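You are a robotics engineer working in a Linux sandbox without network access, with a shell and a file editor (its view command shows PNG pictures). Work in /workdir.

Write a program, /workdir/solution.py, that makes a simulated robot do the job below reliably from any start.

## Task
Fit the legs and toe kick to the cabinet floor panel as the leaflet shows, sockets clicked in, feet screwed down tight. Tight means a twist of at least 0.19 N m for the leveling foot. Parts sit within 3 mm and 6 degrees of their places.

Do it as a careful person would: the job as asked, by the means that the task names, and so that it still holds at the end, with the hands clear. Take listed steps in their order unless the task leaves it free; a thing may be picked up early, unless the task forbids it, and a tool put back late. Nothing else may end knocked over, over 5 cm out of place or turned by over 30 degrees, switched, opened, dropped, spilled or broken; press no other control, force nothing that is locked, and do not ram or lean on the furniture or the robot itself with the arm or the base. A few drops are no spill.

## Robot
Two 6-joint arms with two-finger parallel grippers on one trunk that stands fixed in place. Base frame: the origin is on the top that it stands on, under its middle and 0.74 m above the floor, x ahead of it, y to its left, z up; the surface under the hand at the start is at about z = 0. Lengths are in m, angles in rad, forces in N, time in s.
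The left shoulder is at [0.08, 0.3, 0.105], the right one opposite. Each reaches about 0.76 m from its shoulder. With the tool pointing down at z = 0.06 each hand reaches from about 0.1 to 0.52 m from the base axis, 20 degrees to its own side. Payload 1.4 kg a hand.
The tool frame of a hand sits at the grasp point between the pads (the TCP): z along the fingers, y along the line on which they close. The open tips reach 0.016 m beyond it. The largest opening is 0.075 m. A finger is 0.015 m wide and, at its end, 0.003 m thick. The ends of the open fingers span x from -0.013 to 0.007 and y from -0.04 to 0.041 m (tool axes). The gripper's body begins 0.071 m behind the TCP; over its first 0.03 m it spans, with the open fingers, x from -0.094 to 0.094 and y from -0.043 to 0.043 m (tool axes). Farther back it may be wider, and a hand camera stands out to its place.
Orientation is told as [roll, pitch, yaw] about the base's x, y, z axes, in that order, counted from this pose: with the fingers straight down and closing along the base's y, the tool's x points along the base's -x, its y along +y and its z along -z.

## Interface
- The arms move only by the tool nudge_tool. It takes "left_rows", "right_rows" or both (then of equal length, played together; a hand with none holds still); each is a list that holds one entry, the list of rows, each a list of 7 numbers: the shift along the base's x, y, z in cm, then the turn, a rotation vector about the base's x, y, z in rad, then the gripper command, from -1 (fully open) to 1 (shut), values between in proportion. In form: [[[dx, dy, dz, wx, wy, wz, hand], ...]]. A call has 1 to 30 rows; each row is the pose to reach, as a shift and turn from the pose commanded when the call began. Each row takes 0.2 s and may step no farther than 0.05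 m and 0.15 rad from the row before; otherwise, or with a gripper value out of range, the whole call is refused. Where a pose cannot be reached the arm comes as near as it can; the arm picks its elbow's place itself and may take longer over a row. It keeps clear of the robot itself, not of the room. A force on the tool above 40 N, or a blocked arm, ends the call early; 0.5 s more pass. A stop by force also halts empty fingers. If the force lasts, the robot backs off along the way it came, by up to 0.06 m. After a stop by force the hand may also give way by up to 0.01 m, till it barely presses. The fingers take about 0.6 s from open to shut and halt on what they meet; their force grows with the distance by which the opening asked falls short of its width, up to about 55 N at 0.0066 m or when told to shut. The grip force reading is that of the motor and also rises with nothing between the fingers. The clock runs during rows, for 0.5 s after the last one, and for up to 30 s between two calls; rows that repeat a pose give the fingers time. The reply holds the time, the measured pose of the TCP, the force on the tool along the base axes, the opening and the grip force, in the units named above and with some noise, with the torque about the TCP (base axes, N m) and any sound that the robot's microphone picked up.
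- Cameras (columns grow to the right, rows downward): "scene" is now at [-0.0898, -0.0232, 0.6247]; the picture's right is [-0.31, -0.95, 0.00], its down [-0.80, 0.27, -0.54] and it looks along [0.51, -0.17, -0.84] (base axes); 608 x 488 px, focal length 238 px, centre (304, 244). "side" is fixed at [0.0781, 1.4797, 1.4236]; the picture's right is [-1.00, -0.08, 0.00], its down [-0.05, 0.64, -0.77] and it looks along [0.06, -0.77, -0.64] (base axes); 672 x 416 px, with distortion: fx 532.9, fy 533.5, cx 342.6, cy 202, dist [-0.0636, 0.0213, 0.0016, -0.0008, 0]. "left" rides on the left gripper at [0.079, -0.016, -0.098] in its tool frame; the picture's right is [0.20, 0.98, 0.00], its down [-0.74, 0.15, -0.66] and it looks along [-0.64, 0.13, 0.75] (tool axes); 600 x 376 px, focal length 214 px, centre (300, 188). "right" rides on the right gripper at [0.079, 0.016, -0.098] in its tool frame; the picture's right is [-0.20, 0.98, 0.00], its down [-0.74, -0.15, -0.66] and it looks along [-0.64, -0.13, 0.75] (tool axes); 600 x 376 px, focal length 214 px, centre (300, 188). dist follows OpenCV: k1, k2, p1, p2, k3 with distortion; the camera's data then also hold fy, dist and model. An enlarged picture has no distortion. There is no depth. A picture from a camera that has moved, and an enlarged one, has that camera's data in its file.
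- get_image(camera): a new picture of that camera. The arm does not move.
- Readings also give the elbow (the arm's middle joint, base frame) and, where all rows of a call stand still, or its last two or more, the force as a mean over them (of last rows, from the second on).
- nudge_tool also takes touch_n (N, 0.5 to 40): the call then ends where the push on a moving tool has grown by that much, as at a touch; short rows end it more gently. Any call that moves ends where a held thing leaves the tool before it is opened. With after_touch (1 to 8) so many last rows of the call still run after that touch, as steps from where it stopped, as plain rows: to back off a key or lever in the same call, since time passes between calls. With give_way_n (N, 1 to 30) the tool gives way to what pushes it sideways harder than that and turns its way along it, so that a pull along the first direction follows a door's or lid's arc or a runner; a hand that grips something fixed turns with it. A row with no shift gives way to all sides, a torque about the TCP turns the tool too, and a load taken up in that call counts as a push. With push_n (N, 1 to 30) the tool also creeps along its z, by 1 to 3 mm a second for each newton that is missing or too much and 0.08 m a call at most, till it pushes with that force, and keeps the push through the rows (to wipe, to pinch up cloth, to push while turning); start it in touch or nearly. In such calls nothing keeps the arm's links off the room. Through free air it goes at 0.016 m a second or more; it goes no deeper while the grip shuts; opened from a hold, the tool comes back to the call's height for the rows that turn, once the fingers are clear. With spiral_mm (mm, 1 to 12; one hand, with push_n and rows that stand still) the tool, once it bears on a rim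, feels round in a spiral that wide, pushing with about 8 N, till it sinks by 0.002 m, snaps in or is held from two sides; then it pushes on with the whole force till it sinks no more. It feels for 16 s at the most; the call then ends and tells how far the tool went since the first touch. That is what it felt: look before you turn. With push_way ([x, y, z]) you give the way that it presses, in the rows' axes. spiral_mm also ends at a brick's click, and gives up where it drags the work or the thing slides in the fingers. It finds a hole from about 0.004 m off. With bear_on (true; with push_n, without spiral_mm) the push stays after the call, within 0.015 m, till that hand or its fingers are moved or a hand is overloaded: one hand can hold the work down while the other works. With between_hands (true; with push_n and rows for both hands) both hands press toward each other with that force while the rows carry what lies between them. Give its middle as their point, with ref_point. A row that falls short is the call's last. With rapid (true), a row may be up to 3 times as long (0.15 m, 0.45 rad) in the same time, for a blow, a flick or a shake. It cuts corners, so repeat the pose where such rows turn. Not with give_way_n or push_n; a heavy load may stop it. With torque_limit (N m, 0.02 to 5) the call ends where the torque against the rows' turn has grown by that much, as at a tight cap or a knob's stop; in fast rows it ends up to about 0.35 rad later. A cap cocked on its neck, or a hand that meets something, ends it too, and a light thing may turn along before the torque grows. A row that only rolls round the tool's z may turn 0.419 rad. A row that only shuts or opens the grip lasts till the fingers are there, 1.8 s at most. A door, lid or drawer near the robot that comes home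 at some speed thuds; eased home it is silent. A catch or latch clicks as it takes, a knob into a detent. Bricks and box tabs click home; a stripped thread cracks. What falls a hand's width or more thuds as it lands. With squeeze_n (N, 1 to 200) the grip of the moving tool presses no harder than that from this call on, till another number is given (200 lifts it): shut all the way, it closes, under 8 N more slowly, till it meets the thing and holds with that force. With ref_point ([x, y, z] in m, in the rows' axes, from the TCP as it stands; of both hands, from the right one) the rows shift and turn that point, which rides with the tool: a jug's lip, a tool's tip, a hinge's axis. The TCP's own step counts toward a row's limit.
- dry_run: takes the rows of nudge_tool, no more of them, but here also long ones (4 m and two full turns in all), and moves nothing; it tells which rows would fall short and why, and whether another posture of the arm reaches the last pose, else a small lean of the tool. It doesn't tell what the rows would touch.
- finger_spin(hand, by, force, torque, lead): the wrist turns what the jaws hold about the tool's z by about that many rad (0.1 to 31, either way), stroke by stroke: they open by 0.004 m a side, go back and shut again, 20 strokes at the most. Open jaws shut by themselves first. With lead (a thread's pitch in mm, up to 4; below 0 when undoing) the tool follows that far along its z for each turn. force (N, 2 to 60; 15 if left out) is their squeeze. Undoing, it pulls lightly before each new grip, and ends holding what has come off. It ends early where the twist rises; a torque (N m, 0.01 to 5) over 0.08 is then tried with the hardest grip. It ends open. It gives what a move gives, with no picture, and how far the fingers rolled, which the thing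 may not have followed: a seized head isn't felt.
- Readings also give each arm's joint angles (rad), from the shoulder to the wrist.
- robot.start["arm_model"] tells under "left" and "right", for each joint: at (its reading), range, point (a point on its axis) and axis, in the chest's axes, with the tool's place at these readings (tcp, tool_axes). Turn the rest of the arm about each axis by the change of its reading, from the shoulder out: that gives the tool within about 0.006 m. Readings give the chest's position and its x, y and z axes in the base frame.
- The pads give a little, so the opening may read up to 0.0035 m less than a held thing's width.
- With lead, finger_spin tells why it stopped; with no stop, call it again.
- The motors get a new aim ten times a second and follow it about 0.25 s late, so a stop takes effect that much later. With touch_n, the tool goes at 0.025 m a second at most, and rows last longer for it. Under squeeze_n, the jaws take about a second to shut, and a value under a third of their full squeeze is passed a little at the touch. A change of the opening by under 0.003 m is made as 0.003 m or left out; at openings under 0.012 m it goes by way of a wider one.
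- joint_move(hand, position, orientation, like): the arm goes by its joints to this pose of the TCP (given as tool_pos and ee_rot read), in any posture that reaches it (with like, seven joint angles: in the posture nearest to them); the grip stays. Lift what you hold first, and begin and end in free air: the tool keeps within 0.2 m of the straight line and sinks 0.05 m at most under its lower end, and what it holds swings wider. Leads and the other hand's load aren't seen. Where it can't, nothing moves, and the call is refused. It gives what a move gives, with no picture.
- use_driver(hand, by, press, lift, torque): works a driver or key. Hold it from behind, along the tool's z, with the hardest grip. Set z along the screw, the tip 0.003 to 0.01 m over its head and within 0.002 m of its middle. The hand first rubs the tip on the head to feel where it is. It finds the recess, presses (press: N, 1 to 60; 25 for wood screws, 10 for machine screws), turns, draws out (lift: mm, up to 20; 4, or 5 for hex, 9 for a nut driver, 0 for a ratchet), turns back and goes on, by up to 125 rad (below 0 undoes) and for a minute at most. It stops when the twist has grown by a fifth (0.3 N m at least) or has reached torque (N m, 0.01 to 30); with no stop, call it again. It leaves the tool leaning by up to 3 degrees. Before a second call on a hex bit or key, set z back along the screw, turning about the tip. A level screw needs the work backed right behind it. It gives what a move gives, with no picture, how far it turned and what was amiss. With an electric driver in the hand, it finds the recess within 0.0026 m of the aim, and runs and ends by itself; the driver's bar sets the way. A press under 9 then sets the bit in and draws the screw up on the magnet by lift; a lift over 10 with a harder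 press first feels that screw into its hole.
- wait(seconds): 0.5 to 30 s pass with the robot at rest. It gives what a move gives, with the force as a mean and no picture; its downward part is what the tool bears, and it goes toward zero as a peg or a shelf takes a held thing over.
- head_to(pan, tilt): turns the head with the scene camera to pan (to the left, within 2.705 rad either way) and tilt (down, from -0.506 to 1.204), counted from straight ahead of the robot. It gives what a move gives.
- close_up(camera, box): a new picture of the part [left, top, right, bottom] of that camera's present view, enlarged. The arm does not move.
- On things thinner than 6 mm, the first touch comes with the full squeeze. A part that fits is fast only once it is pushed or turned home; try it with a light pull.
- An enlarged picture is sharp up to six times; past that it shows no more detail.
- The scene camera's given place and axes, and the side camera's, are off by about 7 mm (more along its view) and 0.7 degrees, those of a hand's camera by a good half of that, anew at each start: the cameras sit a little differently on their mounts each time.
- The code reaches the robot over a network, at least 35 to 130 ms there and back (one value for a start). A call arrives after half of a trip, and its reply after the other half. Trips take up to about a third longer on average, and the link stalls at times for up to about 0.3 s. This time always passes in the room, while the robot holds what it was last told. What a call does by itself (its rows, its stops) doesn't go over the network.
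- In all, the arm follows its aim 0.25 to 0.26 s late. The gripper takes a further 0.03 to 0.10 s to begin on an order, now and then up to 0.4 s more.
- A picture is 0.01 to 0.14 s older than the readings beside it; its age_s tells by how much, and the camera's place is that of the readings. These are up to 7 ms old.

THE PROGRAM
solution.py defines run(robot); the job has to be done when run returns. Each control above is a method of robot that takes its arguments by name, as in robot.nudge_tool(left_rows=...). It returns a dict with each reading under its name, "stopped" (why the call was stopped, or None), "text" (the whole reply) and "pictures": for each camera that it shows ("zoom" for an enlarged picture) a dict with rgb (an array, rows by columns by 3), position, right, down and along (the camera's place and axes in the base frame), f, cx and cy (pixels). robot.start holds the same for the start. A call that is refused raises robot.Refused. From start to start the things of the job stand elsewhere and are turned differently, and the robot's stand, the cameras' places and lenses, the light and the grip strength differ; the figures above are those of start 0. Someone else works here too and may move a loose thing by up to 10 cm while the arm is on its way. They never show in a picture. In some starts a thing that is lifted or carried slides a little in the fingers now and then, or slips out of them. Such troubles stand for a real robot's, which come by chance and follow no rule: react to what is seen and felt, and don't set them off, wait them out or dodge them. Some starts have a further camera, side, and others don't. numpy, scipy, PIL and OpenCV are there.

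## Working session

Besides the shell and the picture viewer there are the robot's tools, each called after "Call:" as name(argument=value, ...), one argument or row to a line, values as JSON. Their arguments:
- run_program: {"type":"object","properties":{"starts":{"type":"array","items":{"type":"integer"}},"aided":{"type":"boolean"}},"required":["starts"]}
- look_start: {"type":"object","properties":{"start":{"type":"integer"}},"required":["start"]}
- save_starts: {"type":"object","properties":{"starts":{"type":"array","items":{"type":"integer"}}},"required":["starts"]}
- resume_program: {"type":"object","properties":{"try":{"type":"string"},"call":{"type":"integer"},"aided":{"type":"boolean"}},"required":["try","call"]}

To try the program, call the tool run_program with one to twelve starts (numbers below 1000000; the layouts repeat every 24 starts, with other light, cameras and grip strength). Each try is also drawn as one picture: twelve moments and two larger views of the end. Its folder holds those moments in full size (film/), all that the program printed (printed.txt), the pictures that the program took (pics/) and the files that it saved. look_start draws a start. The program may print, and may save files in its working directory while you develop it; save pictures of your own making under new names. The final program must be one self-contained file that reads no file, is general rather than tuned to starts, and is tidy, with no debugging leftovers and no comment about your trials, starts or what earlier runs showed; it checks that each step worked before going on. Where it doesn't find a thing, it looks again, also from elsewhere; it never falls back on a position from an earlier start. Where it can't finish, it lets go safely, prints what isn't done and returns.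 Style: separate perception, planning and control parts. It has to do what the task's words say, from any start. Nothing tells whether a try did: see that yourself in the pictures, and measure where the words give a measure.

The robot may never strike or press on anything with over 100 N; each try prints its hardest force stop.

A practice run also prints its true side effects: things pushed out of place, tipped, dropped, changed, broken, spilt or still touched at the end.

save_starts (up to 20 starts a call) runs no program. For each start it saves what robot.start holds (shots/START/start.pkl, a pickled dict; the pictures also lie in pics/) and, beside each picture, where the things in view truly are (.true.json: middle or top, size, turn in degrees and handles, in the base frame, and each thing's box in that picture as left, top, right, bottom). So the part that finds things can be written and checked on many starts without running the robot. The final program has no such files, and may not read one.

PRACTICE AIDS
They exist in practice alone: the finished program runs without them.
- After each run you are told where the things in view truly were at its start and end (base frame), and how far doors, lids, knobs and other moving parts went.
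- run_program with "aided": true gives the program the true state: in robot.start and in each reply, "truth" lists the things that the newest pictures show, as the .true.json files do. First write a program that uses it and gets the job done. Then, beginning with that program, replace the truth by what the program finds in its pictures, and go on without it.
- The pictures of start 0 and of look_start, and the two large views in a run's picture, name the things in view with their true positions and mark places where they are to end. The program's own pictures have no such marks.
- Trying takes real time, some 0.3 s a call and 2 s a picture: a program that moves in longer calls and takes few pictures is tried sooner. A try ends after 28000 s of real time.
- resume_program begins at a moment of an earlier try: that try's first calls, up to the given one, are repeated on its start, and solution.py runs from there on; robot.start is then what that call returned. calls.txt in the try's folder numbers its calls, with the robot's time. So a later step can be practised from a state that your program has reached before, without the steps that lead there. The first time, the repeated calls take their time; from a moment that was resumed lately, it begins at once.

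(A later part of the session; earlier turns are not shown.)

```bash
cd /workdir && wc -l src/*.py && ls runs | tail -5 && cat build.sh show.sh
```

```text
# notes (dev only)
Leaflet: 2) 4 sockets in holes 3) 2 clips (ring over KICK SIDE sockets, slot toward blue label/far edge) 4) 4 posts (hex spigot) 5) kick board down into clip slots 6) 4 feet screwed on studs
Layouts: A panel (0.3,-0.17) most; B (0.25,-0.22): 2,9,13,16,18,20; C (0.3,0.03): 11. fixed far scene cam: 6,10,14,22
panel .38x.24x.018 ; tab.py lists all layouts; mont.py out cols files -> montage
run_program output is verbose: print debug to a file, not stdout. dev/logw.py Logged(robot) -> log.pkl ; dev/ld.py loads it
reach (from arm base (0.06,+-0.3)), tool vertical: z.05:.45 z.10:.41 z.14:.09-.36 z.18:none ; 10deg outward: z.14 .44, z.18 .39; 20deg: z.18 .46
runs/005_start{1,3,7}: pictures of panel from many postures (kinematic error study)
panel frame (x toward kick side): holes x=-0.075,+0.055 y=+-0.135 r=.0173 ; blue label x .099-.119 y +-.1
kin error model that fits to .4mm/.1deg: base pose 6 (sd 8mm,1deg) + joint offsets (wrist ~2.5deg, others .7deg) + cam mount (4mm,.4deg) + small sag (dev/g3.py)
TCP is 0.044 off the roll joint axis (tool +x); body x in [-.094,0], camera on +x side. Plan: joint EKF (arm calib + part poses) w/ edge fitting, hand cams only; analytic IK + grasp search + regrasp for handover
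   224 src/10_geometry.py
   152 src/20_parts.py
    79 src/30_kinematics.py
   275 src/40_vision.py
   200 src/50_filter.py
   281 src/55_scene.py
   149 src/60_planning.py
   165 src/65_grips.py
   161 src/70_control.py
   160 src/75_joints.py
   332 src/80_job.py
  2178 total
033_start0
033_start11
033_start2
033_start5
034_start1
#!/bin/bash
# ./build.sh [final]
cd /workdir
if [ "$1" = final ]; then cat src/*.py | grep -v '#DEV' > solution.py; else cat src/*.py dev/hooks.py $1 > solution.py; fi
python -c "import ast;ast.parse(open('solution.py').read())" && wc -l solution.py
#!/bin/bash
grep -vE "${2:-track}" runs/$1/out.txt | sed "s/'name': //; s/'size': \[[^]]*\], //; s/move left/L/; s/move right/R/; s/'foot_top_z'/z/; s/the force on the tool changed by as m.*asked//;s/  */ /g" | cut -c1-${3:-260}
```

```bash
cd /workdir && cat src/10_geometry.py src/20_parts.py src/30_kinematics.py
```

```text
"""Fit sockets, clips, posts, toe kick and feet to a cabinet floor panel, in the leaflet's order.

Perception fits edge models of the parts to the hand cameras' pictures and feeds one Kalman filter
that holds the parts' poses and each arm's calibration.  Planning picks grips, hand-overs and paths.
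Control moves the arms and makes each joint by sight and feel.
"""
import contextlib
import itertools
import re

import cv2
import numpy as np
from scipy.sparse.csgraph import dijkstra
from scipy.spatial import ConvexHull
from scipy.spatial.transform import Rotation

MM = 0.001
DEG = np.pi / 180
X, Y, Z = np.eye(3)
TOOL_DOWN = np.diag([-1.0, 1.0, -1.0])
HANDS = ("left", "right")
MAX_OPENING = 0.075


class Setback(Exception):
    """A step did not work this time and may be tried again."""


class Unreachable(Setback):
    """No plan was found."""


class Stopped(Setback):
    """The robot ended a move early."""


# ======================================================================================
# Geometry
# ======================================================================================

def rot(vector):
    vector = np.asarray(vector, float)
    return Rotation.from_rotvec(vector.reshape(-1, 3)).as_matrix().reshape(vector.shape + (3,))


def rotvec(matrix):
    return Rotation.from_matrix(matrix.reshape(-1, 3, 3)).as_rotvec().reshape(matrix.shape[:-1])


def pose(rotation=np.eye(3), position=(0, 0, 0)):
    """A 4 x 4 transform, or a stack of them."""
    rotation, position = np.asarray(rotation, float), np.asarray(position, float)
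    out = np.zeros(np.broadcast_shapes(rotation.shape[:-2], position.shape[:-1]) + (4, 4))
    out[..., :3, :3], out[..., :3, 3], out[..., 3, 3] = rotation, position, 1
    return out


def shift(x=0.0, y=0.0, z=0.0):
    return pose(position=(x, y, z))


def raised(frames, height):
    return pose(position=np.multiply.outer(height, Z)) @ frames


def spin(angle):
    return pose(rot(np.multiply.outer(angle, Z)))


def inverse(frame):
    back = np.swapaxes(frame[..., :3, :3], -1, -2)
    return pose(back, -(back @ frame[..., :3, 3:])[..., 0])


def apply(frame, points):
    return np.asarray(points, float) @ np.swapaxes(frame[..., :3, :3], -1, -2) + frame[..., None, :3, 3]


def nudged(frame, step):
    """The frame shifted by step[:3] and turned about its own origin by step[3:], in its parent's axes."""
    return pose(rot(step[..., 3:]) @ frame[:3, :3], frame[:3, 3] + step[..., :3])


def difference(to, start):
    """The step for which nudged(start, step) is the frame 'to'."""
    turn = rotvec(to[..., :3, :3] @ np.swapaxes(start[..., :3, :3], -1, -2))
    return np.concatenate([to[..., :3, 3] - start[..., :3, 3], turn], axis=-1)


def length(vectors):
    return np.linalg.norm(vectors, axis=-1)


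def wrapped(angle, period=2 * np.pi):
    return (angle + period / 2) % period - period / 2


def heading(frame):
    return np.arctan2(frame[1, 0], frame[0, 0])


def lean(frame):
    return np.arccos(np.clip(frame[2, 2], -1, 1))


def nearest_rotation(matrix):
    u, _, vt = np.linalg.svd(matrix)
    return u @ vt


def variances(*sigmas):
    return np.diag(np.hstack(sigmas) ** 2)


def ring(radius, z, count=32, centre=(0, 0)):
    angle = np.arange(count) * 2 * np.pi / count
    return np.c_[centre[0] + radius * np.cos(angle), centre[1] + radius * np.sin(angle), np.full(count, z)]


def circle_edge(radius, z, count=32, centre=(0, 0)):
    """Edge samples, each a point and its tangent."""
    unit = ring(1.0, 0.0, count)
    return np.c_[ring(radius, z, count, centre), np.cross(Z, unit)]


def line_edge(start, end, spacing=4 * MM):
    start, run = np.asarray(start, float), np.subtract(end, start)
    count = max(2, int(round(length(run) / spacing)))
    along = (np.arange(count) + 0.5) / count
    return np.c_[start + along[:, None] * run, np.tile(run / length(run), (count, 1))]


def loop_edge(corners, spacing=4 * MM):
    return np.vstack([line_edge(corners[i - 1], corners[i], spacing) for i in range(len(corners))])


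def rectangle(x0, x1, y0, y1, z):
    return np.array([(x0, y0, z), (x1, y0, z), (x1, y1, z), (x0, y1, z)])


class Solid:
    """A convex body, for telling what hides what."""

    def __init__(self, corners):
        self.corners = np.asarray(corners, float)
        self.planes = np.unique(np.round(ConvexHull(self.corners).equations, 6), axis=0)

    def hides(self, eye, points, margin):
        """Which of the sight lines from the eye to the points pass through the body, grown by the margin."""
        normals = self.planes[:, :3]
        outside = normals @ eye + self.planes[:, 3] - margin
        rate = (points - eye) @ normals.T
        crossing = -outside / np.where(np.abs(rate) < 1e-12, 1e-12, rate)
        enter = np.where(rate < 0, crossing, 0).max(axis=1)
        leave = np.where(rate >= 0, crossing, 1).min(axis=1)
        return np.maximum(enter, 0) < np.minimum(leave, 1)

    def distance(self, points):
        return (points @ self.planes[:, :3].T + self.planes[:, 3]).max(axis=-1)


class Cylinder(Solid):
    def __init__(self, radius, low, high):
        super().__init__(np.vstack([ring(radius, low, 24), ring(radius, high, 24)]))
        self.radius, self.low, self.high = radius, low, high

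    def distance(self, points):
        side = np.hypot(points[..., 0], points[..., 1]) - self.radius
        end = np.maximum(self.low - points[..., 2], points[..., 2] - self.high)
        return np.hypot(np.maximum(side, 0), np.maximum(end, 0)) + np.minimum(np.maximum(side, end), 0)

    def outline(self, eye):
        """The two straight edges of the side, as seen from the eye."""
        spread = np.arccos(min(1.0, self.radius / max(np.hypot(eye[0], eye[1]), 1e-6)))
        angles = np.arctan2(eye[1], eye[0]) + np.array([-spread, spread])
        feet = self.radius * np.c_[np.cos(angles), np.sin(angles)]
        return np.vstack([line_edge((*foot, self.low), (*foot, self.high), 3 * MM) for foot in feet])

    def skin(self):
        heights = np.linspace(self.low, self.high, 2 + int((self.high - self.low) / 0.02))
        return np.vstack([ring(self.radius, z, 10) for z in heights])


class Box(Solid):
    def __init__(self, x0, x1, y0, y1, z0, z1):
        super().__init__(np.vstack([rectangle(x0, x1, y0, y1, z0), rectangle(x0, x1, y0, y1, z1)]))
        self.low, self.high = np.array([x0, y0, z0]), np.array([x1, y1, z1])

    def distance(self, points):
        beyond = np.maximum(self.low - points, points - self.high)
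        return length(np.maximum(beyond, 0)) + np.minimum(beyond.max(axis=-1), 0)

    def edges(self, spacing=4 * MM):
        uprights = [line_edge(a, b, spacing) for a, b in zip(self.corners[:4], self.corners[4:])]
        return np.vstack([loop_edge(self.corners[:4], spacing), loop_edge(self.corners[4:], spacing)] + uprights)

    def skin(self):
        return np.vstack([self.corners, self.edges(0.015)[:, :3]])


class Shape:
    """A part's solids and the edges that show in a picture, in the part's own frame."""

    def __init__(self, solids, edges=(), outlined=()):
        self.solids, self.edges, self.outlined = solids, np.vstack([np.zeros((0, 6)), *edges]), outlined
        self.corners = np.vstack([self.edges[:, :3]] + [solid.corners for solid in solids])
        self.middle = (self.corners.min(axis=0) + self.corners.max(axis=0)) / 2
        self.radius = length(self.corners - self.middle).max()

    def hides(self, eye, points, margin):
        hidden = np.zeros(len(points), bool)
        for solid in self.solids:
            hidden |= solid.hides(eye, points, margin)
        return hidden

    def edges_from(self, eye):
        edges = np.vstack([self.edges] + [cylinder.outline(eye) for cylinder in self.outlined])
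        return edges[~self.hides(eye, edges[:, :3], -0.1 * MM)]

    def distance(self, points):
        return np.min([solid.distance(points) for solid in self.solids], axis=0)

    def skin(self):
        return np.vstack([solid.skin() for solid in self.solids])


# ======================================================================================
# The parts, the fixtures and the gripper.  A part's origin is the middle of its underside.
# ======================================================================================

PANEL_TOP = 0.018
HOLES = [(0.055, 0.135), (0.055, -0.135), (-0.075, 0.135), (-0.075, -0.135)]  # kick side first
SOCKET_SPIGOT, SOCKET_FLANGE_TOP, SOCKET_HEIGHT = 0.010, 0.014, 0.038
BARREL = SOCKET_HEIGHT - SOCKET_FLANGE_TOP
CLIP_SLOT, CLIP_FLOOR, CLIP_HEIGHT = 0.0438, 0.003, 0.030
POST_SPIGOT, POST_SHOULDER, POST_HEIGHT = 0.025, 0.082, 0.106
FOOT_HUB, FOOT_HEIGHT = 0.028, 0.040
THREAD_LENGTH, THREAD_PITCH = 0.009, 0.003
BOARD_LENGTH, BOARD_THICKNESS, BOARD_HEIGHT = 0.380, 0.012, 0.076
FIXTURE_FLOOR = 0.004
FINGER_TIP = 0.019
PAD = np.array([-0.003, 0.0, 0.006])


def turned_shape(steps, rims, extra_edges=(), extra_solids=()):
    """A stack of cylinders (radius, low, high) with visible rims (radius, height)."""
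    cylinders = [Cylinder(*step) for step in steps]
    edges = [circle_edge(radius, z, int(12 + 1200 * radius)) for radius, z in rims]
    return Shape(cylinders + list(extra_solids), edges + list(extra_edges), cylinders)


def socket_shapes():
    steps = [(0.0165, 0, SOCKET_SPIGOT), (0.027, SOCKET_SPIGOT, SOCKET_FLANGE_TOP),
             (0.020, SOCKET_FLANGE_TOP, SOCKET_HEIGHT)]
    rims = [(0.0163, 0), (0.027, 0.0098), (0.027, 0.0138), (0.0201, 0.0138), (0.0201, SOCKET_HEIGHT)]
    bore = loop_edge(ring(0.0143, SOCKET_HEIGHT, 6), 2.5 * MM)
    return turned_shape(steps, rims, [bore]), turned_shape(steps, rims)


def clip_shapes():
    steps, rims = [(0.0245, 0, 0.022)], [(0.0245, 0), (0.0245, 0.022), (0.0206, 0.022)]
    near, far, wall, half = 0.0335, 0.053, 0.003, 0.016
    solids = [Box(0.02, near, -0.008, 0.008, 0, 0.022), Box(near, far, -half, half, 0, CLIP_FLOOR),
              Box(near, near + wall, -half, half, 0, 0.029), Box(far - wall, far, -half, half, 0, 0.029)]
    edges = [line_edge((x, -half, z), (x, half, z), 3 * MM)
             for x, z in [(near, CLIP_HEIGHT), (far, CLIP_HEIGHT), (far, 0), (far - wall, CLIP_FLOOR)]]
    for side in (-1, 1):
        edges += [line_edge((x, side * half, CLIP_FLOOR), (x, side * half, 0.026))
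                  for x in (near, near + wall, far - wall, far)]
        edges += [line_edge((near, side * half, 0), (far, side * half, 0)),
                  line_edge((0.025, side * 0.008, 0.022), (near, side * 0.008, 0.022))]
    return turned_shape(steps, rims, edges, solids), turned_shape(steps, rims)


def post_shapes():
    steps = [(0.018, POST_SPIGOT, POST_SHOULDER), (0.006, POST_SHOULDER, POST_HEIGHT - MM)]
    rims = [(0.018, 0.0258), (0.018, 0.0818), (0.0059, POST_HEIGHT - MM)]
    corners = ring(0.0138, 0.0, 6)
    spigot = [loop_edge(corners, 2.5 * MM)] + [line_edge(c, c + 0.02 * Z, 3 * MM) for c in corners]
    whole = turned_shape(steps, rims, spigot, [Cylinder(0.0119, 0, POST_SPIGOT)])
    return whole, turned_shape(steps, rims)


def foot_shapes():
    shape = turned_shape([(0.018, 0, FOOT_HUB), (0.027, FOOT_HUB, FOOT_HEIGHT - 1.5 * MM)],
                         [(0.0178, 0), (0.027, FOOT_HUB), (0.0261, FOOT_HEIGHT)])
    return shape, shape


def board_shapes():
    box = Box(-BOARD_THICKNESS / 2, BOARD_THICKNESS / 2, -BOARD_LENGTH / 2, BOARD_LENGTH / 2, 0, BOARD_HEIGHT)
    shape = Shape([box], [box.edges()])
    return shape, shape


def panel_shapes():
    box = Box(-0.12, 0.12, -0.19, 0.19, 0, PANEL_TOP)
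    label = loop_edge(rectangle(0.0992, 0.119, -0.1, 0.1, PANEL_TOP))
    holes = [circle_edge(0.0173, PANEL_TOP, 36, hole) for hole in HOLES]
    return Shape([box], [loop_edge(box.corners[4:]), label] + holes), Shape([box], [label])


def leaflet_shapes():
    """The leaflet's stand; its origin is the middle of the sheet's lower edge and it leans toward +x."""
    sheet = np.array([(0, -0.21, 0.002), (0, 0.21, 0.002), (0.149, 0.21, 0.264), (0.149, -0.21, 0.264)])
    shape = Shape([Solid(np.vstack([sheet, rectangle(0.002, 0.19, -0.21, 0.21, 0)]))], [loop_edge(sheet, 6 * MM)])
    return shape, shape


class Kind:
    """What is known of a sort of part.

    The probe is the share of its shape that looks the same however the part is turned; the period is the turn
    after which all of it does.  It is gripped across this width and at this height; rise is how far the hand
    keeps above it, or it above its seat, to be clear.
    """

    def __init__(self, name, shapes, count, period, width=None, grip_height=None, rise=0.045):
        self.name, self.count, self.period = name, count, period
        self.shape, self.probe = shapes
        self.width, self.grip_height, self.rise = width, grip_height, rise


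SOCKET = Kind("leg socket", socket_shapes(), 4, np.pi / 3, 0.040, 0.031)
CLIP = Kind("kick board clip", clip_shapes(), 2, 2 * np.pi, 0.049, 0.017)
POST = Kind("leg post", post_shapes(), 4, np.pi / 3, 0.036, 0.066, rise=0.065)
FOOT = Kind("leveling foot", foot_shapes(), 4, 10 * DEG, 0.054, 0.034, rise=0.038)
BOARD = Kind("toe kick board", board_shapes(), 1, np.pi, BOARD_THICKNESS, 0.055)
PANEL = Kind("floor panel", panel_shapes(), 1, 2 * np.pi)
LEAFLET = Kind("leaflet", leaflet_shapes(), 1, 2 * np.pi)
KINDS = (PANEL, BOARD, LEAFLET, SOCKET, CLIP, POST, FOOT)

STANDS = {POST: Shape([Cylinder(0.044, -FIXTURE_FLOOR, 0.016)]),
          BOARD: Shape([Box(-0.027, 0.027, y - 0.03, y + 0.03, -FIXTURE_FLOOR, 0.02) for y in (-0.12, 0.12)])}
MAST = Shape([Cylinder(0.055, 0, 0.1), Cylinder(0.04, 0.1, 0.6)])
ARM_BASE = Shape([Cylinder(0.055, -0.1, 0.15), Box(-0.044, 0.044, -0.107, 0.107, -0.1, 0.03)])
TABLE = Shape([Box(-1, 1, -1, 1, -0.1, 0)])
SURROUNDINGS = Shape([Box(-1, 1, -1, -0.74, 0, 1), Box(-1, 1, 0.74, 1, 0, 1), Box(-1, -0.2, -1, 1, 0, 1)])
UNSEEN = Shape([Box(-1, 1, -1, 1, 0, 0.12)])

FINGER_SECTIONS = [(FINGER_TIP, -0.004, 0.003), (-0.008, -0.029, 0.007), (-0.033, -0.05, 0.017),
                   (-0.05, -0.071, 0.024), (-0.071, -0.089, 0.024)]  # height, back edge, thickness
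FINGER_OUTLINE = np.array([(-28.6, 0.7, -9.4), (-5.7, -0.1, 15.1), (5.0, 1.9, 18.8), (5.1, 7.6, -12.3),
                           (5.5, 22.1, -47.6)]) * MM


def finger_shape(side):
    """The finger on the tool's +y or -y side, with the origin on its pad."""
    cuts = [rectangle(back, 0.006, 0, side * thickness, z) for z, back, thickness in FINGER_SECTIONS]
    return Shape([Solid(np.vstack(pair)) for pair in zip(cuts, cuts[1:])])


def finger_edges(opening, eye):
    """The outlines of both fingers as the hand's camera sees them, in the tool's axes about the eye."""
    edges = []
    for side in (-1, 1):
        outline = FINGER_OUTLINE * (1, side, 1) + side * opening / 2 * Y - eye
        outline = outline if side * outline[0, 1] > 4 * MM else outline[2:]
        edges += [line_edge(a, b, 2 * MM) for a, b in zip(outline, outline[1:])]
    return Shape([], edges)


def hand_spheres(opening):
    """Centres in the tool's frame and radii of spheres that fill the fingers, the gripper's body and the camera."""
    finger = [(0.016, 0.0025, (-0.003, 0.004)), (0.006, 0.003, (-0.011, 0.003)), (-0.004, 0.004, (-0.02, -0.009, 0.002)),
              (-0.017, 0.006, (-0.029, -0.015, 0.0)), (-0.033, 0.0095, (-0.04, -0.022, -0.004)),
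              (-0.052, 0.013, (-0.06, -0.034, -0.007))]
    spheres = [(x, side * (opening / 2 + 0.9 * r), z, r) for z, r, xs in finger for x in xs for side in (-1, 1)]
    spheres += [(x, y, -0.087, 0.023) for x in (-0.073, -0.044, -0.015) for y in (-0.027, 0, 0.027)]
    spheres += [(-0.044, 0, z, 0.036) for z in (-0.12, -0.15, -0.18)]
    spheres += [(x, y, z, 0.021) for x, z in ((0.083, -0.105), (0.055, -0.125), (0.02, -0.135)) for y in (-0.014, 0.014)]
    return np.array(spheres)


FINGERS = {side: finger_shape(side) for side in (-1, 1)}
PALM = Shape([Box(-0.094, 0.007, -0.05, 0.05, -0.11, -0.062)])


# ======================================================================================
# Kinematics
# ======================================================================================

class Chain:
    """The six joints of one arm: a turning base, three parallel hinges, a wrist swing and a roll."""

    JOINTS = [0, 1, 3, 4, 5, 6]
    LEVEL = np.array([0, 0, np.pi / 2, 0, np.pi / 2, 0])
    MASSES = np.array([1.3, 0.9, 0.3, 0.35, 0.7])

    def __init__(self, model, chest):
        self.limits = np.array(model["range"])[self.JOINTS]
        self.start = self.zero = np.array(model["at"])[self.JOINTS]
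        self.points = np.array(model["point"])[self.JOINTS] + chest
        self.axes = np.array(model["axis"])[self.JOINTS]
        self.axes /= length(self.axes)[:, None]
        self.tool = pose(nearest_rotation(np.transpose(model["tool_axes"])), np.add(model["tcp"], chest))
        tool, axes, points = self.frames(self.LEVEL)
        self.zero, self.points, self.axes = self.LEVEL, points, np.round(axes)
        self.tool = pose(np.round(tool[:3, :3]), tool[:3, 3])
        self.base = points[0, :2]
        self.wrist = np.array([points[4, 0], self.base[1], points[5, 2]])

    def frames(self, angles):
        """The tool's pose and each joint's axis and place, for one posture or a stack of them."""
        angles = np.asarray(angles, float)
        turn, place = np.eye(3), np.zeros(angles.shape[:-1] + (3,))
        axes, points = [], []
        for i, (axis, point) in enumerate(zip(self.axes, self.points)):
            axes.append(np.broadcast_to(turn @ axis, place.shape))
            points.append(turn @ point + place)
            cross = np.cross(np.eye(3), axis)
            angle = (angles[..., i] - self.zero[i])[..., None, None]
            turn = turn @ (np.eye(3) + np.sin(angle) * cross + (1 - np.cos(angle)) * (cross @ cross))
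            place = points[-1] - turn @ point
        return pose(turn, place) @ self.tool, np.stack(axes, axis=-2), np.stack(points, axis=-2)

    def forward(self, angles):
        return self.frames(angles)[0]

    def weight_torques(self, angles):
        tool, axes, points = self.frames(angles)
        centres = [(points[..., 1, :] + points[..., 2, :]) / 2, (points[..., 2, :] + points[..., 3, :]) / 2,
                   points[..., 3, :], points[..., 4, :], tool[..., :3, 3] - 0.11 * tool[..., :3, 2]]
        torques = np.zeros(np.shape(angles))
        for link, (centre, mass) in enumerate(zip(centres, self.MASSES), start=1):
            levers = centre[..., None, :] - points[..., :link + 1, :]
            torques[..., :link + 1] += (np.cross(levers, -9.8 * mass * Z) * axes[..., :link + 1, :]).sum(axis=-1)
        return torques

    def backward(self, tool):
        """Joint angles for tool poses, elbow up; an elbow angle of zero where the arm is too short."""
        hand = tool @ inverse(self.tool)
        wrist = hand[..., :3, :3] @ self.wrist + hand[..., :3, 3]
        out = wrist[..., :2] - self.base
        bearing = np.arctan2(out[..., 1], out[..., 0])
        local = spin(-bearing)[..., :3, :3] @ hand[..., :3, :3]
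        pitch = np.arctan2(-local[..., 2, 0], local[..., 0, 0])
        swing = np.arcsin(np.clip(local[..., 1, 0], -1, 1))
        roll = np.arctan2(-local[..., 1, 2], local[..., 1, 1])
        plane = self.points[:, 0] - self.base[0] + 1j * self.points[:, 2]
        upper, fore = plane[2] - plane[1], plane[3] - plane[2]
        span = length(out) + 1j * wrist[..., 2] - (self.wrist[0] - self.points[3, 0]) * np.exp(-1j * pitch) - plane[1]
        bend = np.arccos(np.clip((abs(span) ** 2 - abs(upper) ** 2 - abs(fore) ** 2) / (2 * abs(upper * fore)), -1, 1))
        shoulder = np.angle(upper * (abs(upper) + abs(fore) * np.exp(-1j * bend)) / span)
        elbow = bend - np.angle(upper / fore)
        turns = [bearing * self.axes[0, 2], shoulder, elbow, wrapped(pitch - shoulder - elbow),
                 swing * self.axes[4, 2], roll * self.axes[5, 0]]
        angles = np.stack(turns, axis=-1) + self.zero
        angles[..., 2] *= bend > 0
        return angles

    def slack(self, angles):
        """How far the posture is from the nearest joint stop or from a stretched elbow."""
        room = np.minimum(angles - self.limits[:, 0], self.limits[:, 1] - angles).min(axis=-1)
        return np.minimum(room, angles[..., 2] - 0.55)
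```

```bash
cd /workdir && cat src/40_vision.py src/50_filter.py
```

```text
# ======================================================================================
# Perception: edge models in single pictures.  Poses here are in the camera's frame.
# ======================================================================================

class Picture:
    def __init__(self, rgb, focal, centre):
        self.rgb, self.focal, self.centre = rgb, focal, np.asarray(centre, float)
        self.size = np.array(rgb.shape[1::-1])
        self.smooth = cv2.GaussianBlur(rgb.astype(np.float32), (0, 0), 0.8)
        self.light = cv2.GaussianBlur(self.smooth.mean(axis=2), (0, 0), 3) + 20
        self.noise, self.fields = None, {}
        self.fields[0] = self.thin_edges()

    @classmethod
    def of(cls, data):
        return cls(data["rgb"], data["f"], (data["cx"] - 0.5, data["cy"] - 0.5))

    def thin_edges(self):
        """Per pixel: the doubled-angle direction of the edge there, with a length that saturates at 1."""
        dx, dy = (cv2.Sobel(self.smooth, cv2.CV_32F, *order, scale=0.125) for order in ((1, 0), (0, 1)))
        xx, yy, xy = (dx * dx).mean(axis=2), (dy * dy).mean(axis=2), (dx * dy).mean(axis=2)
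        slope, doubled = np.sqrt(xx + yy), np.arctan2(2 * xy, xx - yy)
        contrast = slope / self.light
        self.noise = max(0.008, 2.2 * np.percentile(contrast, 35))
        across = np.dstack([np.cos(doubled / 2), np.sin(doubled / 2)])
        grid = np.dstack(np.meshgrid(*map(np.arange, self.size)))
        crest = (slope >= self.sample(slope, grid + across)) & (slope > self.sample(slope, grid - across))
        weight = crest * contrast ** 4 / (contrast ** 4 + self.noise ** 4)
        return np.dstack([weight * np.cos(doubled), weight * np.sin(doubled)]).astype(np.float32)

    def field(self, blur):
        if blur not in self.fields:
            self.fields[blur] = cv2.GaussianBlur(self.fields[0], (0, 0), blur) * np.float32(2.5 * blur)
        return self.fields[blur]

    @staticmethod
    def sample(image, pixels, border=cv2.BORDER_REPLICATE):
        pixels = np.clip(pixels, -1e3, 1e4).astype(np.float32)
        return cv2.remap(image, pixels[..., 0], pixels[..., 1], cv2.INTER_LINEAR, borderMode=border)

    def pixels(self, points):
        return points[..., :2] / np.maximum(points[..., 2:], 1e-3) * self.focal + self.centre

    def rays(self, pixels):
        return np.c_[(np.asarray(pixels, float) - self.centre) / self.focal, np.ones(len(pixels))]

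    def shows(self, points, border=4):
        pixels = self.pixels(points)
        return (points[..., 2] > 0.03) & np.all((pixels > border) & (pixels < self.size - 1 - border), axis=-1)

    def trace(self, frames, edges):
        """Where edge samples fall in the picture, and their directions there."""
        points = apply(frames, edges[:, :3])
        tangents = edges[:, 3:] @ np.swapaxes(frames[..., :3, :3], -1, -2)
        along = tangents[..., :2] * points[..., 2:] - points[..., :2] * tangents[..., 2:]
        return points, self.pixels(points), along / (length(along)[..., None] + 1e-12)

    def agreement(self, frames, edges, blur):
        """For each of a stack of poses and each sample: 1 on an edge that runs its way, 0 on none."""
        _, pixels, along = self.trace(frames, edges)
        field = self.sample(self.field(blur), pixels, cv2.BORDER_CONSTANT)
        a, b = along[..., 0], along[..., 1]
        return np.clip(field[..., 0] * (b * b - a * a) - field[..., 1] * 2 * a * b, -0.5, 1.0)

    def crossings(self, pixels, along, reach):
        """Signed distances to the edges that cross each sample's normal; infinite where there is none."""
        normals = np.c_[along[:, 1], -along[:, 0]]
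        steps = np.arange(-reach - 2, reach + 3)
        line = pixels[:, None] + steps[:, None] * normals[:, None]
        profile = np.mean([self.sample(self.smooth, line + k * along[:, None]) for k in range(-2, 3)], axis=0)
        slope = np.sqrt(np.mean((profile[:, 2:] - profile[:, :-2]) ** 2, axis=2)) / 2
        before, here, after = slope[:, :-2], slope[:, 1:-1], slope[:, 2:]
        least = np.maximum(0.7 * self.noise * self.sample(self.light, pixels[:, None]), 0.25 * here.max(axis=1)[:, None])
        offsets = steps[2:-2] + 0.5 * (before - after) / np.minimum(before - 2 * here + after, -1e-9)
        return normals, np.where((here >= before) & (here > after) & (here > least), offsets, np.inf)

    def blue_only(self):
        red, green, blue = np.moveaxis(self.smooth, 2, 0)
        blueness = np.clip(((blue - red) / (blue + red + 20) - 0.08) / 0.12, 0, 1) * (blue > green)
        closed = cv2.morphologyEx(blueness.astype(np.float32), cv2.MORPH_CLOSE, np.ones((7, 7)))
        return Picture(np.dstack([200 * closed] * 3).astype(np.uint8), self.focal, self.centre)

    def colour_at(self, points):
        return np.median(self.sample(self.smooth, self.pixels(points)[None])[0], axis=0)

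    def orange_at(self, points):
        red, green, _ = self.sample(self.smooth, self.pixels(points)[None])[0].T
        return (red - green) / (red + green + 10)

    def straight_lines(self, shortest):
        crests = (length(self.fields[0]) > 0.6).astype(np.uint8)
        lines = cv2.HoughLinesP(crests, 1, 0.5 * DEG, shortest // 2, minLineLength=shortest, maxLineGap=3)
        lines = np.zeros((0, 2, 2)) if lines is None else lines.reshape(-1, 2, 2).astype(float)
        return lines[np.argsort(-length(lines[:, 0] - lines[:, 1]))]


class Match:
    """A fitted pose, the information that the picture gives about it, and how well the edges agree."""

    def __init__(self, frame, information, pull, quality, count, surprise):
        self.frame, self.information, self.pull = frame, information, pull
        self.quality, self.count, self.surprise = quality, count, surprise

    @property
    def merit(self):
        return self.quality - 0.002 * self.surprise


class EdgeFit:
    """Fits one shape to one picture.  Blockers are (shape, pose, margin) of what may stand in front of it."""

    def __init__(self, picture, shape, blockers=()):
        self.picture, self.shape, self.blockers = picture, shape, blockers

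    def unblocked(self, points):
        seen = self.picture.shows(points)
        for shape, frame, margin in self.blockers:
            if not seen.any():
                break
            middle = apply(frame, shape.middle)[0]
            if length(np.cross(points[seen], middle) / length(points[seen])[:, None]).min() < shape.radius + margin:
                back = inverse(frame)
                seen[seen] = ~shape.hides(back[:3, 3], apply(back, points[seen]), margin)
        return seen

    def edges(self, frame, most=260):
        edges = self.shape.edges_from(inverse(frame)[:3, 3])
        edges = edges[self.unblocked(apply(frame, edges[:, :3]))]
        return edges[np.linspace(0, len(edges) - 1, min(most, len(edges))).astype(int)]

    def quality(self, frame, blur=1.0):
        edges = self.edges(frame)
        return (self.picture.agreement(frame[None], edges, blur).mean(), len(edges)) if len(edges) else (0.0, 0)

    def gradients(self, frame, points, normals):
        """How far each sample moves along its normal, in pixels, per unit step of the pose."""
        sideways = np.c_[normals, -(normals * points[:, :2]).sum(axis=1) / points[:, 2]]
        sideways *= self.picture.focal / points[:, 2:]
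        return np.c_[sideways, np.cross(points - frame[:3, 3], sideways)]

    def search(self, guess, spread, keep=4):
        """Promising poses within the prior, by sampling it ever more finely."""
        edges = self.edges(guess, 120)
        points, _, along = self.picture.trace(guess, edges)
        gradients = self.gradients(guess, points, np.c_[along[:, 1], -along[:, 0]])
        blur = np.sqrt(np.mean(np.sum(gradients @ spread * gradients, axis=1)))
        if blur < 1.0:
            return [guess]
        random, root, width = np.random.default_rng(0), np.linalg.cholesky(spread), 1.2
        parents, count = np.zeros((1, 6)), int(np.clip(150 * blur, 400, 2500))
        while True:
            draws = parents[np.arange(count) % len(parents)]
            draws[len(parents):] += width * random.normal(size=(count - len(parents), 6))
            level = float(np.clip(np.round(0.3 * blur * width), 1, 8))
            scores = self.picture.agreement(nudged(guess, draws @ root.T), edges, level).mean(axis=1)
            parents = draws[np.argsort(0.002 * np.sum(draws ** 2, axis=1) - scores)[:count // 16]]
            width *= 0.55
            if blur * width < 0.6:
                break
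        chosen = []
        for step in parents @ root.T:
            if len(chosen) < keep and all(np.abs(gradients @ (step - other)).mean() > 1.5 for other in chosen):
                chosen.append(step)
        return [nudged(guess, step) for step in chosen]

    def refine(self, frame, guess, spread):
        prior = np.linalg.inv(spread)
        for reach in (5, 3, 2):
            edges = self.edges(frame)
            if len(edges) < 12:
                return None
            points, pixels, along = self.picture.trace(frame, edges)
            normals, offsets = self.picture.crossings(pixels, along, reach)
            gradients = self.gradients(frame, points, normals)
            noise = (0.4 ** 2 + (0.15 * MM * self.picture.focal / points[:, 2]) ** 2) * max(1.0, len(edges) / 40)
            away, step = difference(frame, guess), np.zeros(6)
            for _ in range(4):
                errors = offsets - (gradients @ step)[:, None]
                errors = errors[np.arange(len(edges)), np.abs(errors).argmin(axis=1)]
                weights = 1 / (1 + (errors / (0.45 * reach)) ** 2) ** 2 / noise
                errors = np.where(np.isfinite(errors), errors, 0)
                information, pull = (gradients.T * weights) @ gradients, gradients.T @ (weights * errors)
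                change = np.linalg.solve(information + prior, pull - prior @ (away + step))
                step += change
            frame = nudged(frame, step)
        away = difference(frame, guess)
        return Match(frame, information, pull - information @ change, *self.quality(frame), away @ prior @ away)

    def best(self, guess, spread):
        if len(self.edges(guess)) < 12:
            return None
        spread = spread + variances([0.02 * MM] * 3, [0.01 * DEG] * 3)
        matches = [self.refine(start, guess, spread) for start in [guess] + self.search(guess, spread)]
        return max(filter(None, matches), key=lambda match: match.merit, default=None)

    def best_spin(self, frame, period):
        """The turn about the pose's own axis at which the edges agree best, if it stands out."""
        turns = np.arange(-period / 2, period / 2, 3 * DEG)
        scores = np.array([self.quality(frame @ spin(turn), 1.5)[0] for turn in turns])
        return turns[scores.argmax()] if scores.max() - np.median(scores) > 0.035 else None

    def slot_spin(self, frame):
        """The turn that puts a clip's slot where the picture is orange outside the ring, if it stands out."""
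        slot = np.vstack([solid.edges()[:, :3] for solid in CLIP.shape.solids[2:]])
        slot += 0.15 * (slot.mean(axis=0) - slot)
        least = 0.68 * np.median(self.picture.orange_at(apply(frame, ring(0.0225, 0.022))))
        turns, back, scores = np.arange(-180, 180, 4) * DEG, inverse(frame), []
        for points in apply(frame @ spin(turns), slot):
            telling = self.unblocked(points) & ~CLIP.probe.hides(back[:3, 3], apply(back, 2 * points), 1 * MM)
            scores.append(np.mean(telling * np.where(self.picture.orange_at(points) > least, 1, -1)))
        best = np.argmax(scores)
        rival = np.max(scores, where=abs(wrapped(turns - turns[best])) > 50 * DEG, initial=0)
        self.scores = np.round([scores[best], rival], 2)  #DEV
        return turns[best] if scores[best] > 0.15 + rival else None


def on_plane(picture, camera, pixels, height):
    """Where the sight lines through the pixels meet a level plane; camera is its pose in the room."""
    rays = picture.rays(pixels) @ camera[:3, :3].T
    return camera[:3, 3] + rays * ((height - camera[2, 3]) / np.minimum(rays[:, 2:], -1e-3))


def scan_patches(fit, camera, rests, centres, size):
    """Poses in the room, best first, at which the shape may lie in one of its resting poses on square patches."""
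    view, found = inverse(camera), []
    offsets = np.arange(-size / 2, size / 2, 2.5 * MM)
    grid = pose(position=np.array(list(itertools.product(offsets, offsets, [0.0]))))
    for centre, rest in itertools.product(centres, rests):
        middle = shift(*centre) @ rest
        edges = fit.shape.edges_from((inverse(middle) @ camera)[:3, 3])
        edges = edges[::1 + len(edges) // 70]
        scores = fit.picture.agreement(view @ grid @ middle, edges, 1.5).mean(axis=1)
        if scores.max() > 0.25:
            found.append((scores.max(), grid[scores.argmax()] @ middle))
    return [frame for _, frame in sorted(found, key=lambda item: -item[0])]


def scan_lines(fit, camera, rails, inside):
    """Poses in the room, best first, that lay a long level edge of the shape on a straight line in the picture.

    A rail is a resting pose that puts such an edge along the y axis, with that edge's height.
    """
    view, found = inverse(camera), []
    slides = pose(position=np.outer(np.arange(-0.2, 0.2, 4 * MM), Y))
    for line, (rest, height) in itertools.product(fit.picture.straight_lines(36)[:70], rails):
        ends = on_plane(fit.picture, camera, line, height)
        run, middle = ends[1] - ends[0], ends.mean(axis=0)
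        if not inside(middle) or length(run) > 0.45:
            continue
        for sense in (-1, 1):
            rail = shift(*middle[:2]) @ spin(np.arctan2(-sense * run[0], sense * run[1]))
            edges = fit.shape.edges_from((inverse(rail @ rest) @ camera)[:3, 3])[::2]
            if len(edges):
                frames = rail @ slides @ rest
                scores = fit.picture.agreement(view @ frames, edges, 2.0).mean(axis=1)
                found.append((scores.max(), frames[scores.argmax()]))
    return [frame for _, frame in sorted(found, key=lambda item: -item[0])]


def scan_label(blue, camera):
    """Poses in the room at which the panel may lie, going by blue strips of its label's size."""
    count, regions = cv2.connectedComponents((blue.rgb[..., 0] > 100).astype(np.uint8))
    found = []
    for region in range(1, count):
        pixels = np.argwhere(regions == region)[:, ::-1]
        if len(pixels) < 60:
            continue
        points = on_plane(blue, camera, pixels, PANEL_TOP)[:, :2]
        middle, sides, angle = cv2.minAreaRect((points / MM).astype(np.float32))
        if 110 < max(sides) < 330 and 8 < min(sides) < 55 and length(np.array(middle)) < 800:
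            across = angle * DEG + (np.pi / 2 if sides[0] > sides[1] else 0)
            found += [shift(*np.multiply(middle, MM)) @ spin(across + turn) @ shift(-0.109) for turn in (0, np.pi)]
    return found


# ======================================================================================
# Perception: one Kalman filter for the poses of all things and the errors of both arms
# ======================================================================================

STATE_SIZE = 2 * 29 + 6 * sum(kind.count for kind in KINDS)


def lever(arm):
    """How a step of a frame shows at a point that lies this far from its origin."""
    return np.block([[np.eye(3), np.cross(arm, np.eye(3))], [np.zeros((3, 3)), np.eye(3)]])


def turned(rotation):
    return np.kron(np.eye(2), rotation)


class Belief:
    """A pose, and how it changes with the filter's state."""

    def __init__(self, frame, slope=None):
        self.frame, self.slope = frame, np.zeros((6, STATE_SIZE)) if slope is None else slope

    def __matmul__(self, other):
        frame = self.frame @ other.frame
        slope = lever(frame[:3, 3] - self.frame[:3, 3]) @ self.slope + turned(self.frame[:3, :3]) @ other.slope
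        return Belief(frame, slope)

    def inverse(self):
        back = inverse(self.frame)
        return Belief(back, -turned(back[:3, :3]) @ lever(-self.frame[:3, 3]) @ self.slope)


class Unknown:
    """A pose or a vector in the filter's state."""

    def __init__(self, span):
        self.span, self.value = span, None

    def belief(self):
        return Belief(self.value, np.eye(6, STATE_SIZE, self.span.start))

    def move(self, step):
        if self.value is not None:
            self.value = nudged(self.value, step) if self.value.ndim == 2 else self.value + step


class Filter:
    def __init__(self):
        self.spread, self.unknowns = np.zeros((STATE_SIZE, STATE_SIZE)), []

    def unknown(self, value=None, spread=np.zeros((6, 6))):
        first = self.unknowns[-1].span.stop if self.unknowns else 0
        self.unknowns.append(Unknown(slice(first, first + len(spread))))
        self.reset(self.unknowns[-1], value, spread)
        return self.unknowns[-1]

    def reset(self, unknown, value, spread):
        unknown.value = value
        self.loosen(unknown, spread, keep=0.0)

    def loosen(self, unknown, spread, keep=1.0):
        self.spread[unknown.span] *= keep
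        self.spread[:, unknown.span] *= keep
        self.spread[unknown.span, unknown.span] += spread

    def save(self):
        return [unknown.value for unknown in self.unknowns], self.spread.copy()

    def restore(self, saved):
        self.spread = saved[1].copy()
        for unknown, value in zip(self.unknowns, saved[0]):
            unknown.value = value

    def spread_of(self, belief):
        return belief.slope @ self.spread @ belief.slope.T

    def correct(self, predict, match, floor):
        """Takes in a match of the pose that predict() gives; no picture tells it better than the floor."""
        soften = np.linalg.inv(np.eye(6) + match.information @ floor)
        information, pull, moved = soften @ match.information, soften @ match.pull, np.zeros(STATE_SIZE)
        for _ in range(2):
            belief = predict()
            cross = self.spread @ belief.slope.T
            gain = cross @ np.linalg.inv(np.eye(6) + information @ belief.slope @ cross)
            step = gain @ (pull - information @ (difference(belief.frame, match.frame) - belief.slope @ moved))
            for unknown in self.unknowns:
                unknown.move((step - moved)[unknown.span])
            moved = step
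        self.spread -= gain @ information @ cross.T
        self.spread = (self.spread + self.spread.T) / 2


def camera_pose(data):
    return pose(nearest_rotation(np.transpose([data["right"], data["down"], data["along"]])), data["position"])


class ArmModel:
    """Where an arm's tool and camera truly are, given the joint angles that it reads."""

    JITTER = variances([0.5 * MM] * 3, [0.12 * DEG] * 3)
    known = True

    def __init__(self, hand, start, estimate):
        self.hand, self.estimate = hand, estimate
        self.chain = Chain(start["arm_model"][hand], start["chest position"])
        self.angles, self.opening = self.chain.start, start[hand + "_width"]
        self.stand = shift(*self.chain.base)
        self.read_mount = inverse(self.chain.forward(self.angles)) @ camera_pose(start["pictures"][hand])
        axes = turned(self.read_mount[:3, :3])
        self.base = estimate.unknown(self.stand, variances([7 * MM] * 3, [1.0 * DEG] * 3))
        self.bends = estimate.unknown(np.zeros(11), variances([0.8 * DEG] * 3, [2.5 * DEG] * 3,
                                                              np.array([0.06, 0.08, 0.35, 0.35, 0.35]) * DEG))
        self.jitter = estimate.unknown(pose(), self.JITTER)
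        self.mount = estimate.unknown(self.read_mount, axes @ variances(3 * MM, 3 * MM, 5.5 * MM, [0.3 * DEG] * 3) @ axes.T)

    def read(self, angles):
        """Takes a new reading.  The error that the model leaves out fades and renews as the arm moves."""
        keep = np.exp(-length(angles - self.angles) / 0.5)
        self.angles, self.jitter.value = angles, nudged(pose(), keep * difference(self.jitter.value, pose()))
        self.estimate.loosen(self.jitter, (1 - keep ** 2) * self.JITTER, keep)

    def bend(self, angles):
        return self.bends.value[:6] + np.r_[0, self.bends.value[6:]] * self.chain.weight_torques(angles)

    def frames(self, angles):
        """The true tool poses and joint places for postures as they are read."""
        tools, _, joints = self.chain.frames(angles + self.bend(angles))
        placed = self.base.value @ inverse(self.stand)
        return placed @ tools @ self.jitter.value, apply(placed, joints)

    def postures(self, tools):
        """The joint angles that are read when the tool is truly at these poses."""
        bent = self.chain.backward(self.stand @ inverse(self.base.value) @ tools @ inverse(self.jitter.value))
        return bent - self.bend(bent - self.bends.value[:6])

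    @property
    def frame(self):
        return self.frames(self.angles)[0]

    def belief(self):
        tool, axes, joints = self.chain.frames(self.angles + self.bend(self.angles))
        per_joint = np.c_[np.cross(axes, tool[:3, 3] - joints), axes].T
        arm = Belief(tool)
        arm.slope[:, self.bends.span] = np.c_[per_joint, (per_joint * self.chain.weight_torques(self.angles))[:, 1:]]
        return self.base.belief() @ Belief(inverse(self.stand)) @ arm @ self.jitter.belief()

    def camera(self):
        return self.belief() @ self.mount.belief()


class Thing:
    """One part.  Its pose is kept relative to what carries it: the room, the panel or a hand."""

    def __init__(self, kind, estimate):
        self.kind, self.estimate, self.pose = kind, estimate, estimate.unknown()
        self.last_seen = None
        self.forget()

    def put(self, parent, frame, spread):
        """Sets the pose in the parent's frame; the spread is given in that frame's axes."""
        self.parent, self.misses, self.in_stand = parent, 0, False
        self.estimate.reset(self.pose, frame, spread)

    def forget(self):
        if self.known:
            self.last_seen = self.frame[:3, 3] * (1, 1, 0)
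        self.put(None, None, np.zeros((6, 6)))
        self.fitted, self.spin_known = False, self.kind not in (SOCKET, CLIP, POST)

    def loosen(self, spread):
        self.estimate.loosen(self.pose, spread)

    def leeway(self):
        """The spread by which it may have been pushed about, or have slid in the fingers."""
        if self.held:
            pivot = lever(self.pose.value[:3, 3] - PAD)
            return pivot @ variances(4 * MM, 0.4 * MM, 4 * MM, 1.2 * DEG, 7 * DEG, 4 * DEG) @ pivot.T
        rocking = (2 * MM, 1.5 * DEG, 1.5 * DEG) if self.fitted else (0.2 * MM, 0.1 * DEG, 0.1 * DEG)
        return variances(4 * MM, 4 * MM, rocking, (1.5 if self.shape.radius > 0.1 else 6) * DEG)

    @property
    def held(self):
        return isinstance(self.parent, ArmModel)

    @property
    def known(self):
        return self.pose.value is not None and (self.parent is None or self.parent.known)

    @property
    def shape(self):
        return self.kind.shape if self.spin_known else self.kind.probe

    @property
    def frame(self):
        return self.pose.value if self.parent is None else self.parent.frame @ self.pose.value

    def belief(self):
        return self.pose.belief() if self.parent is None else self.parent.belief() @ self.pose.belief()
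```

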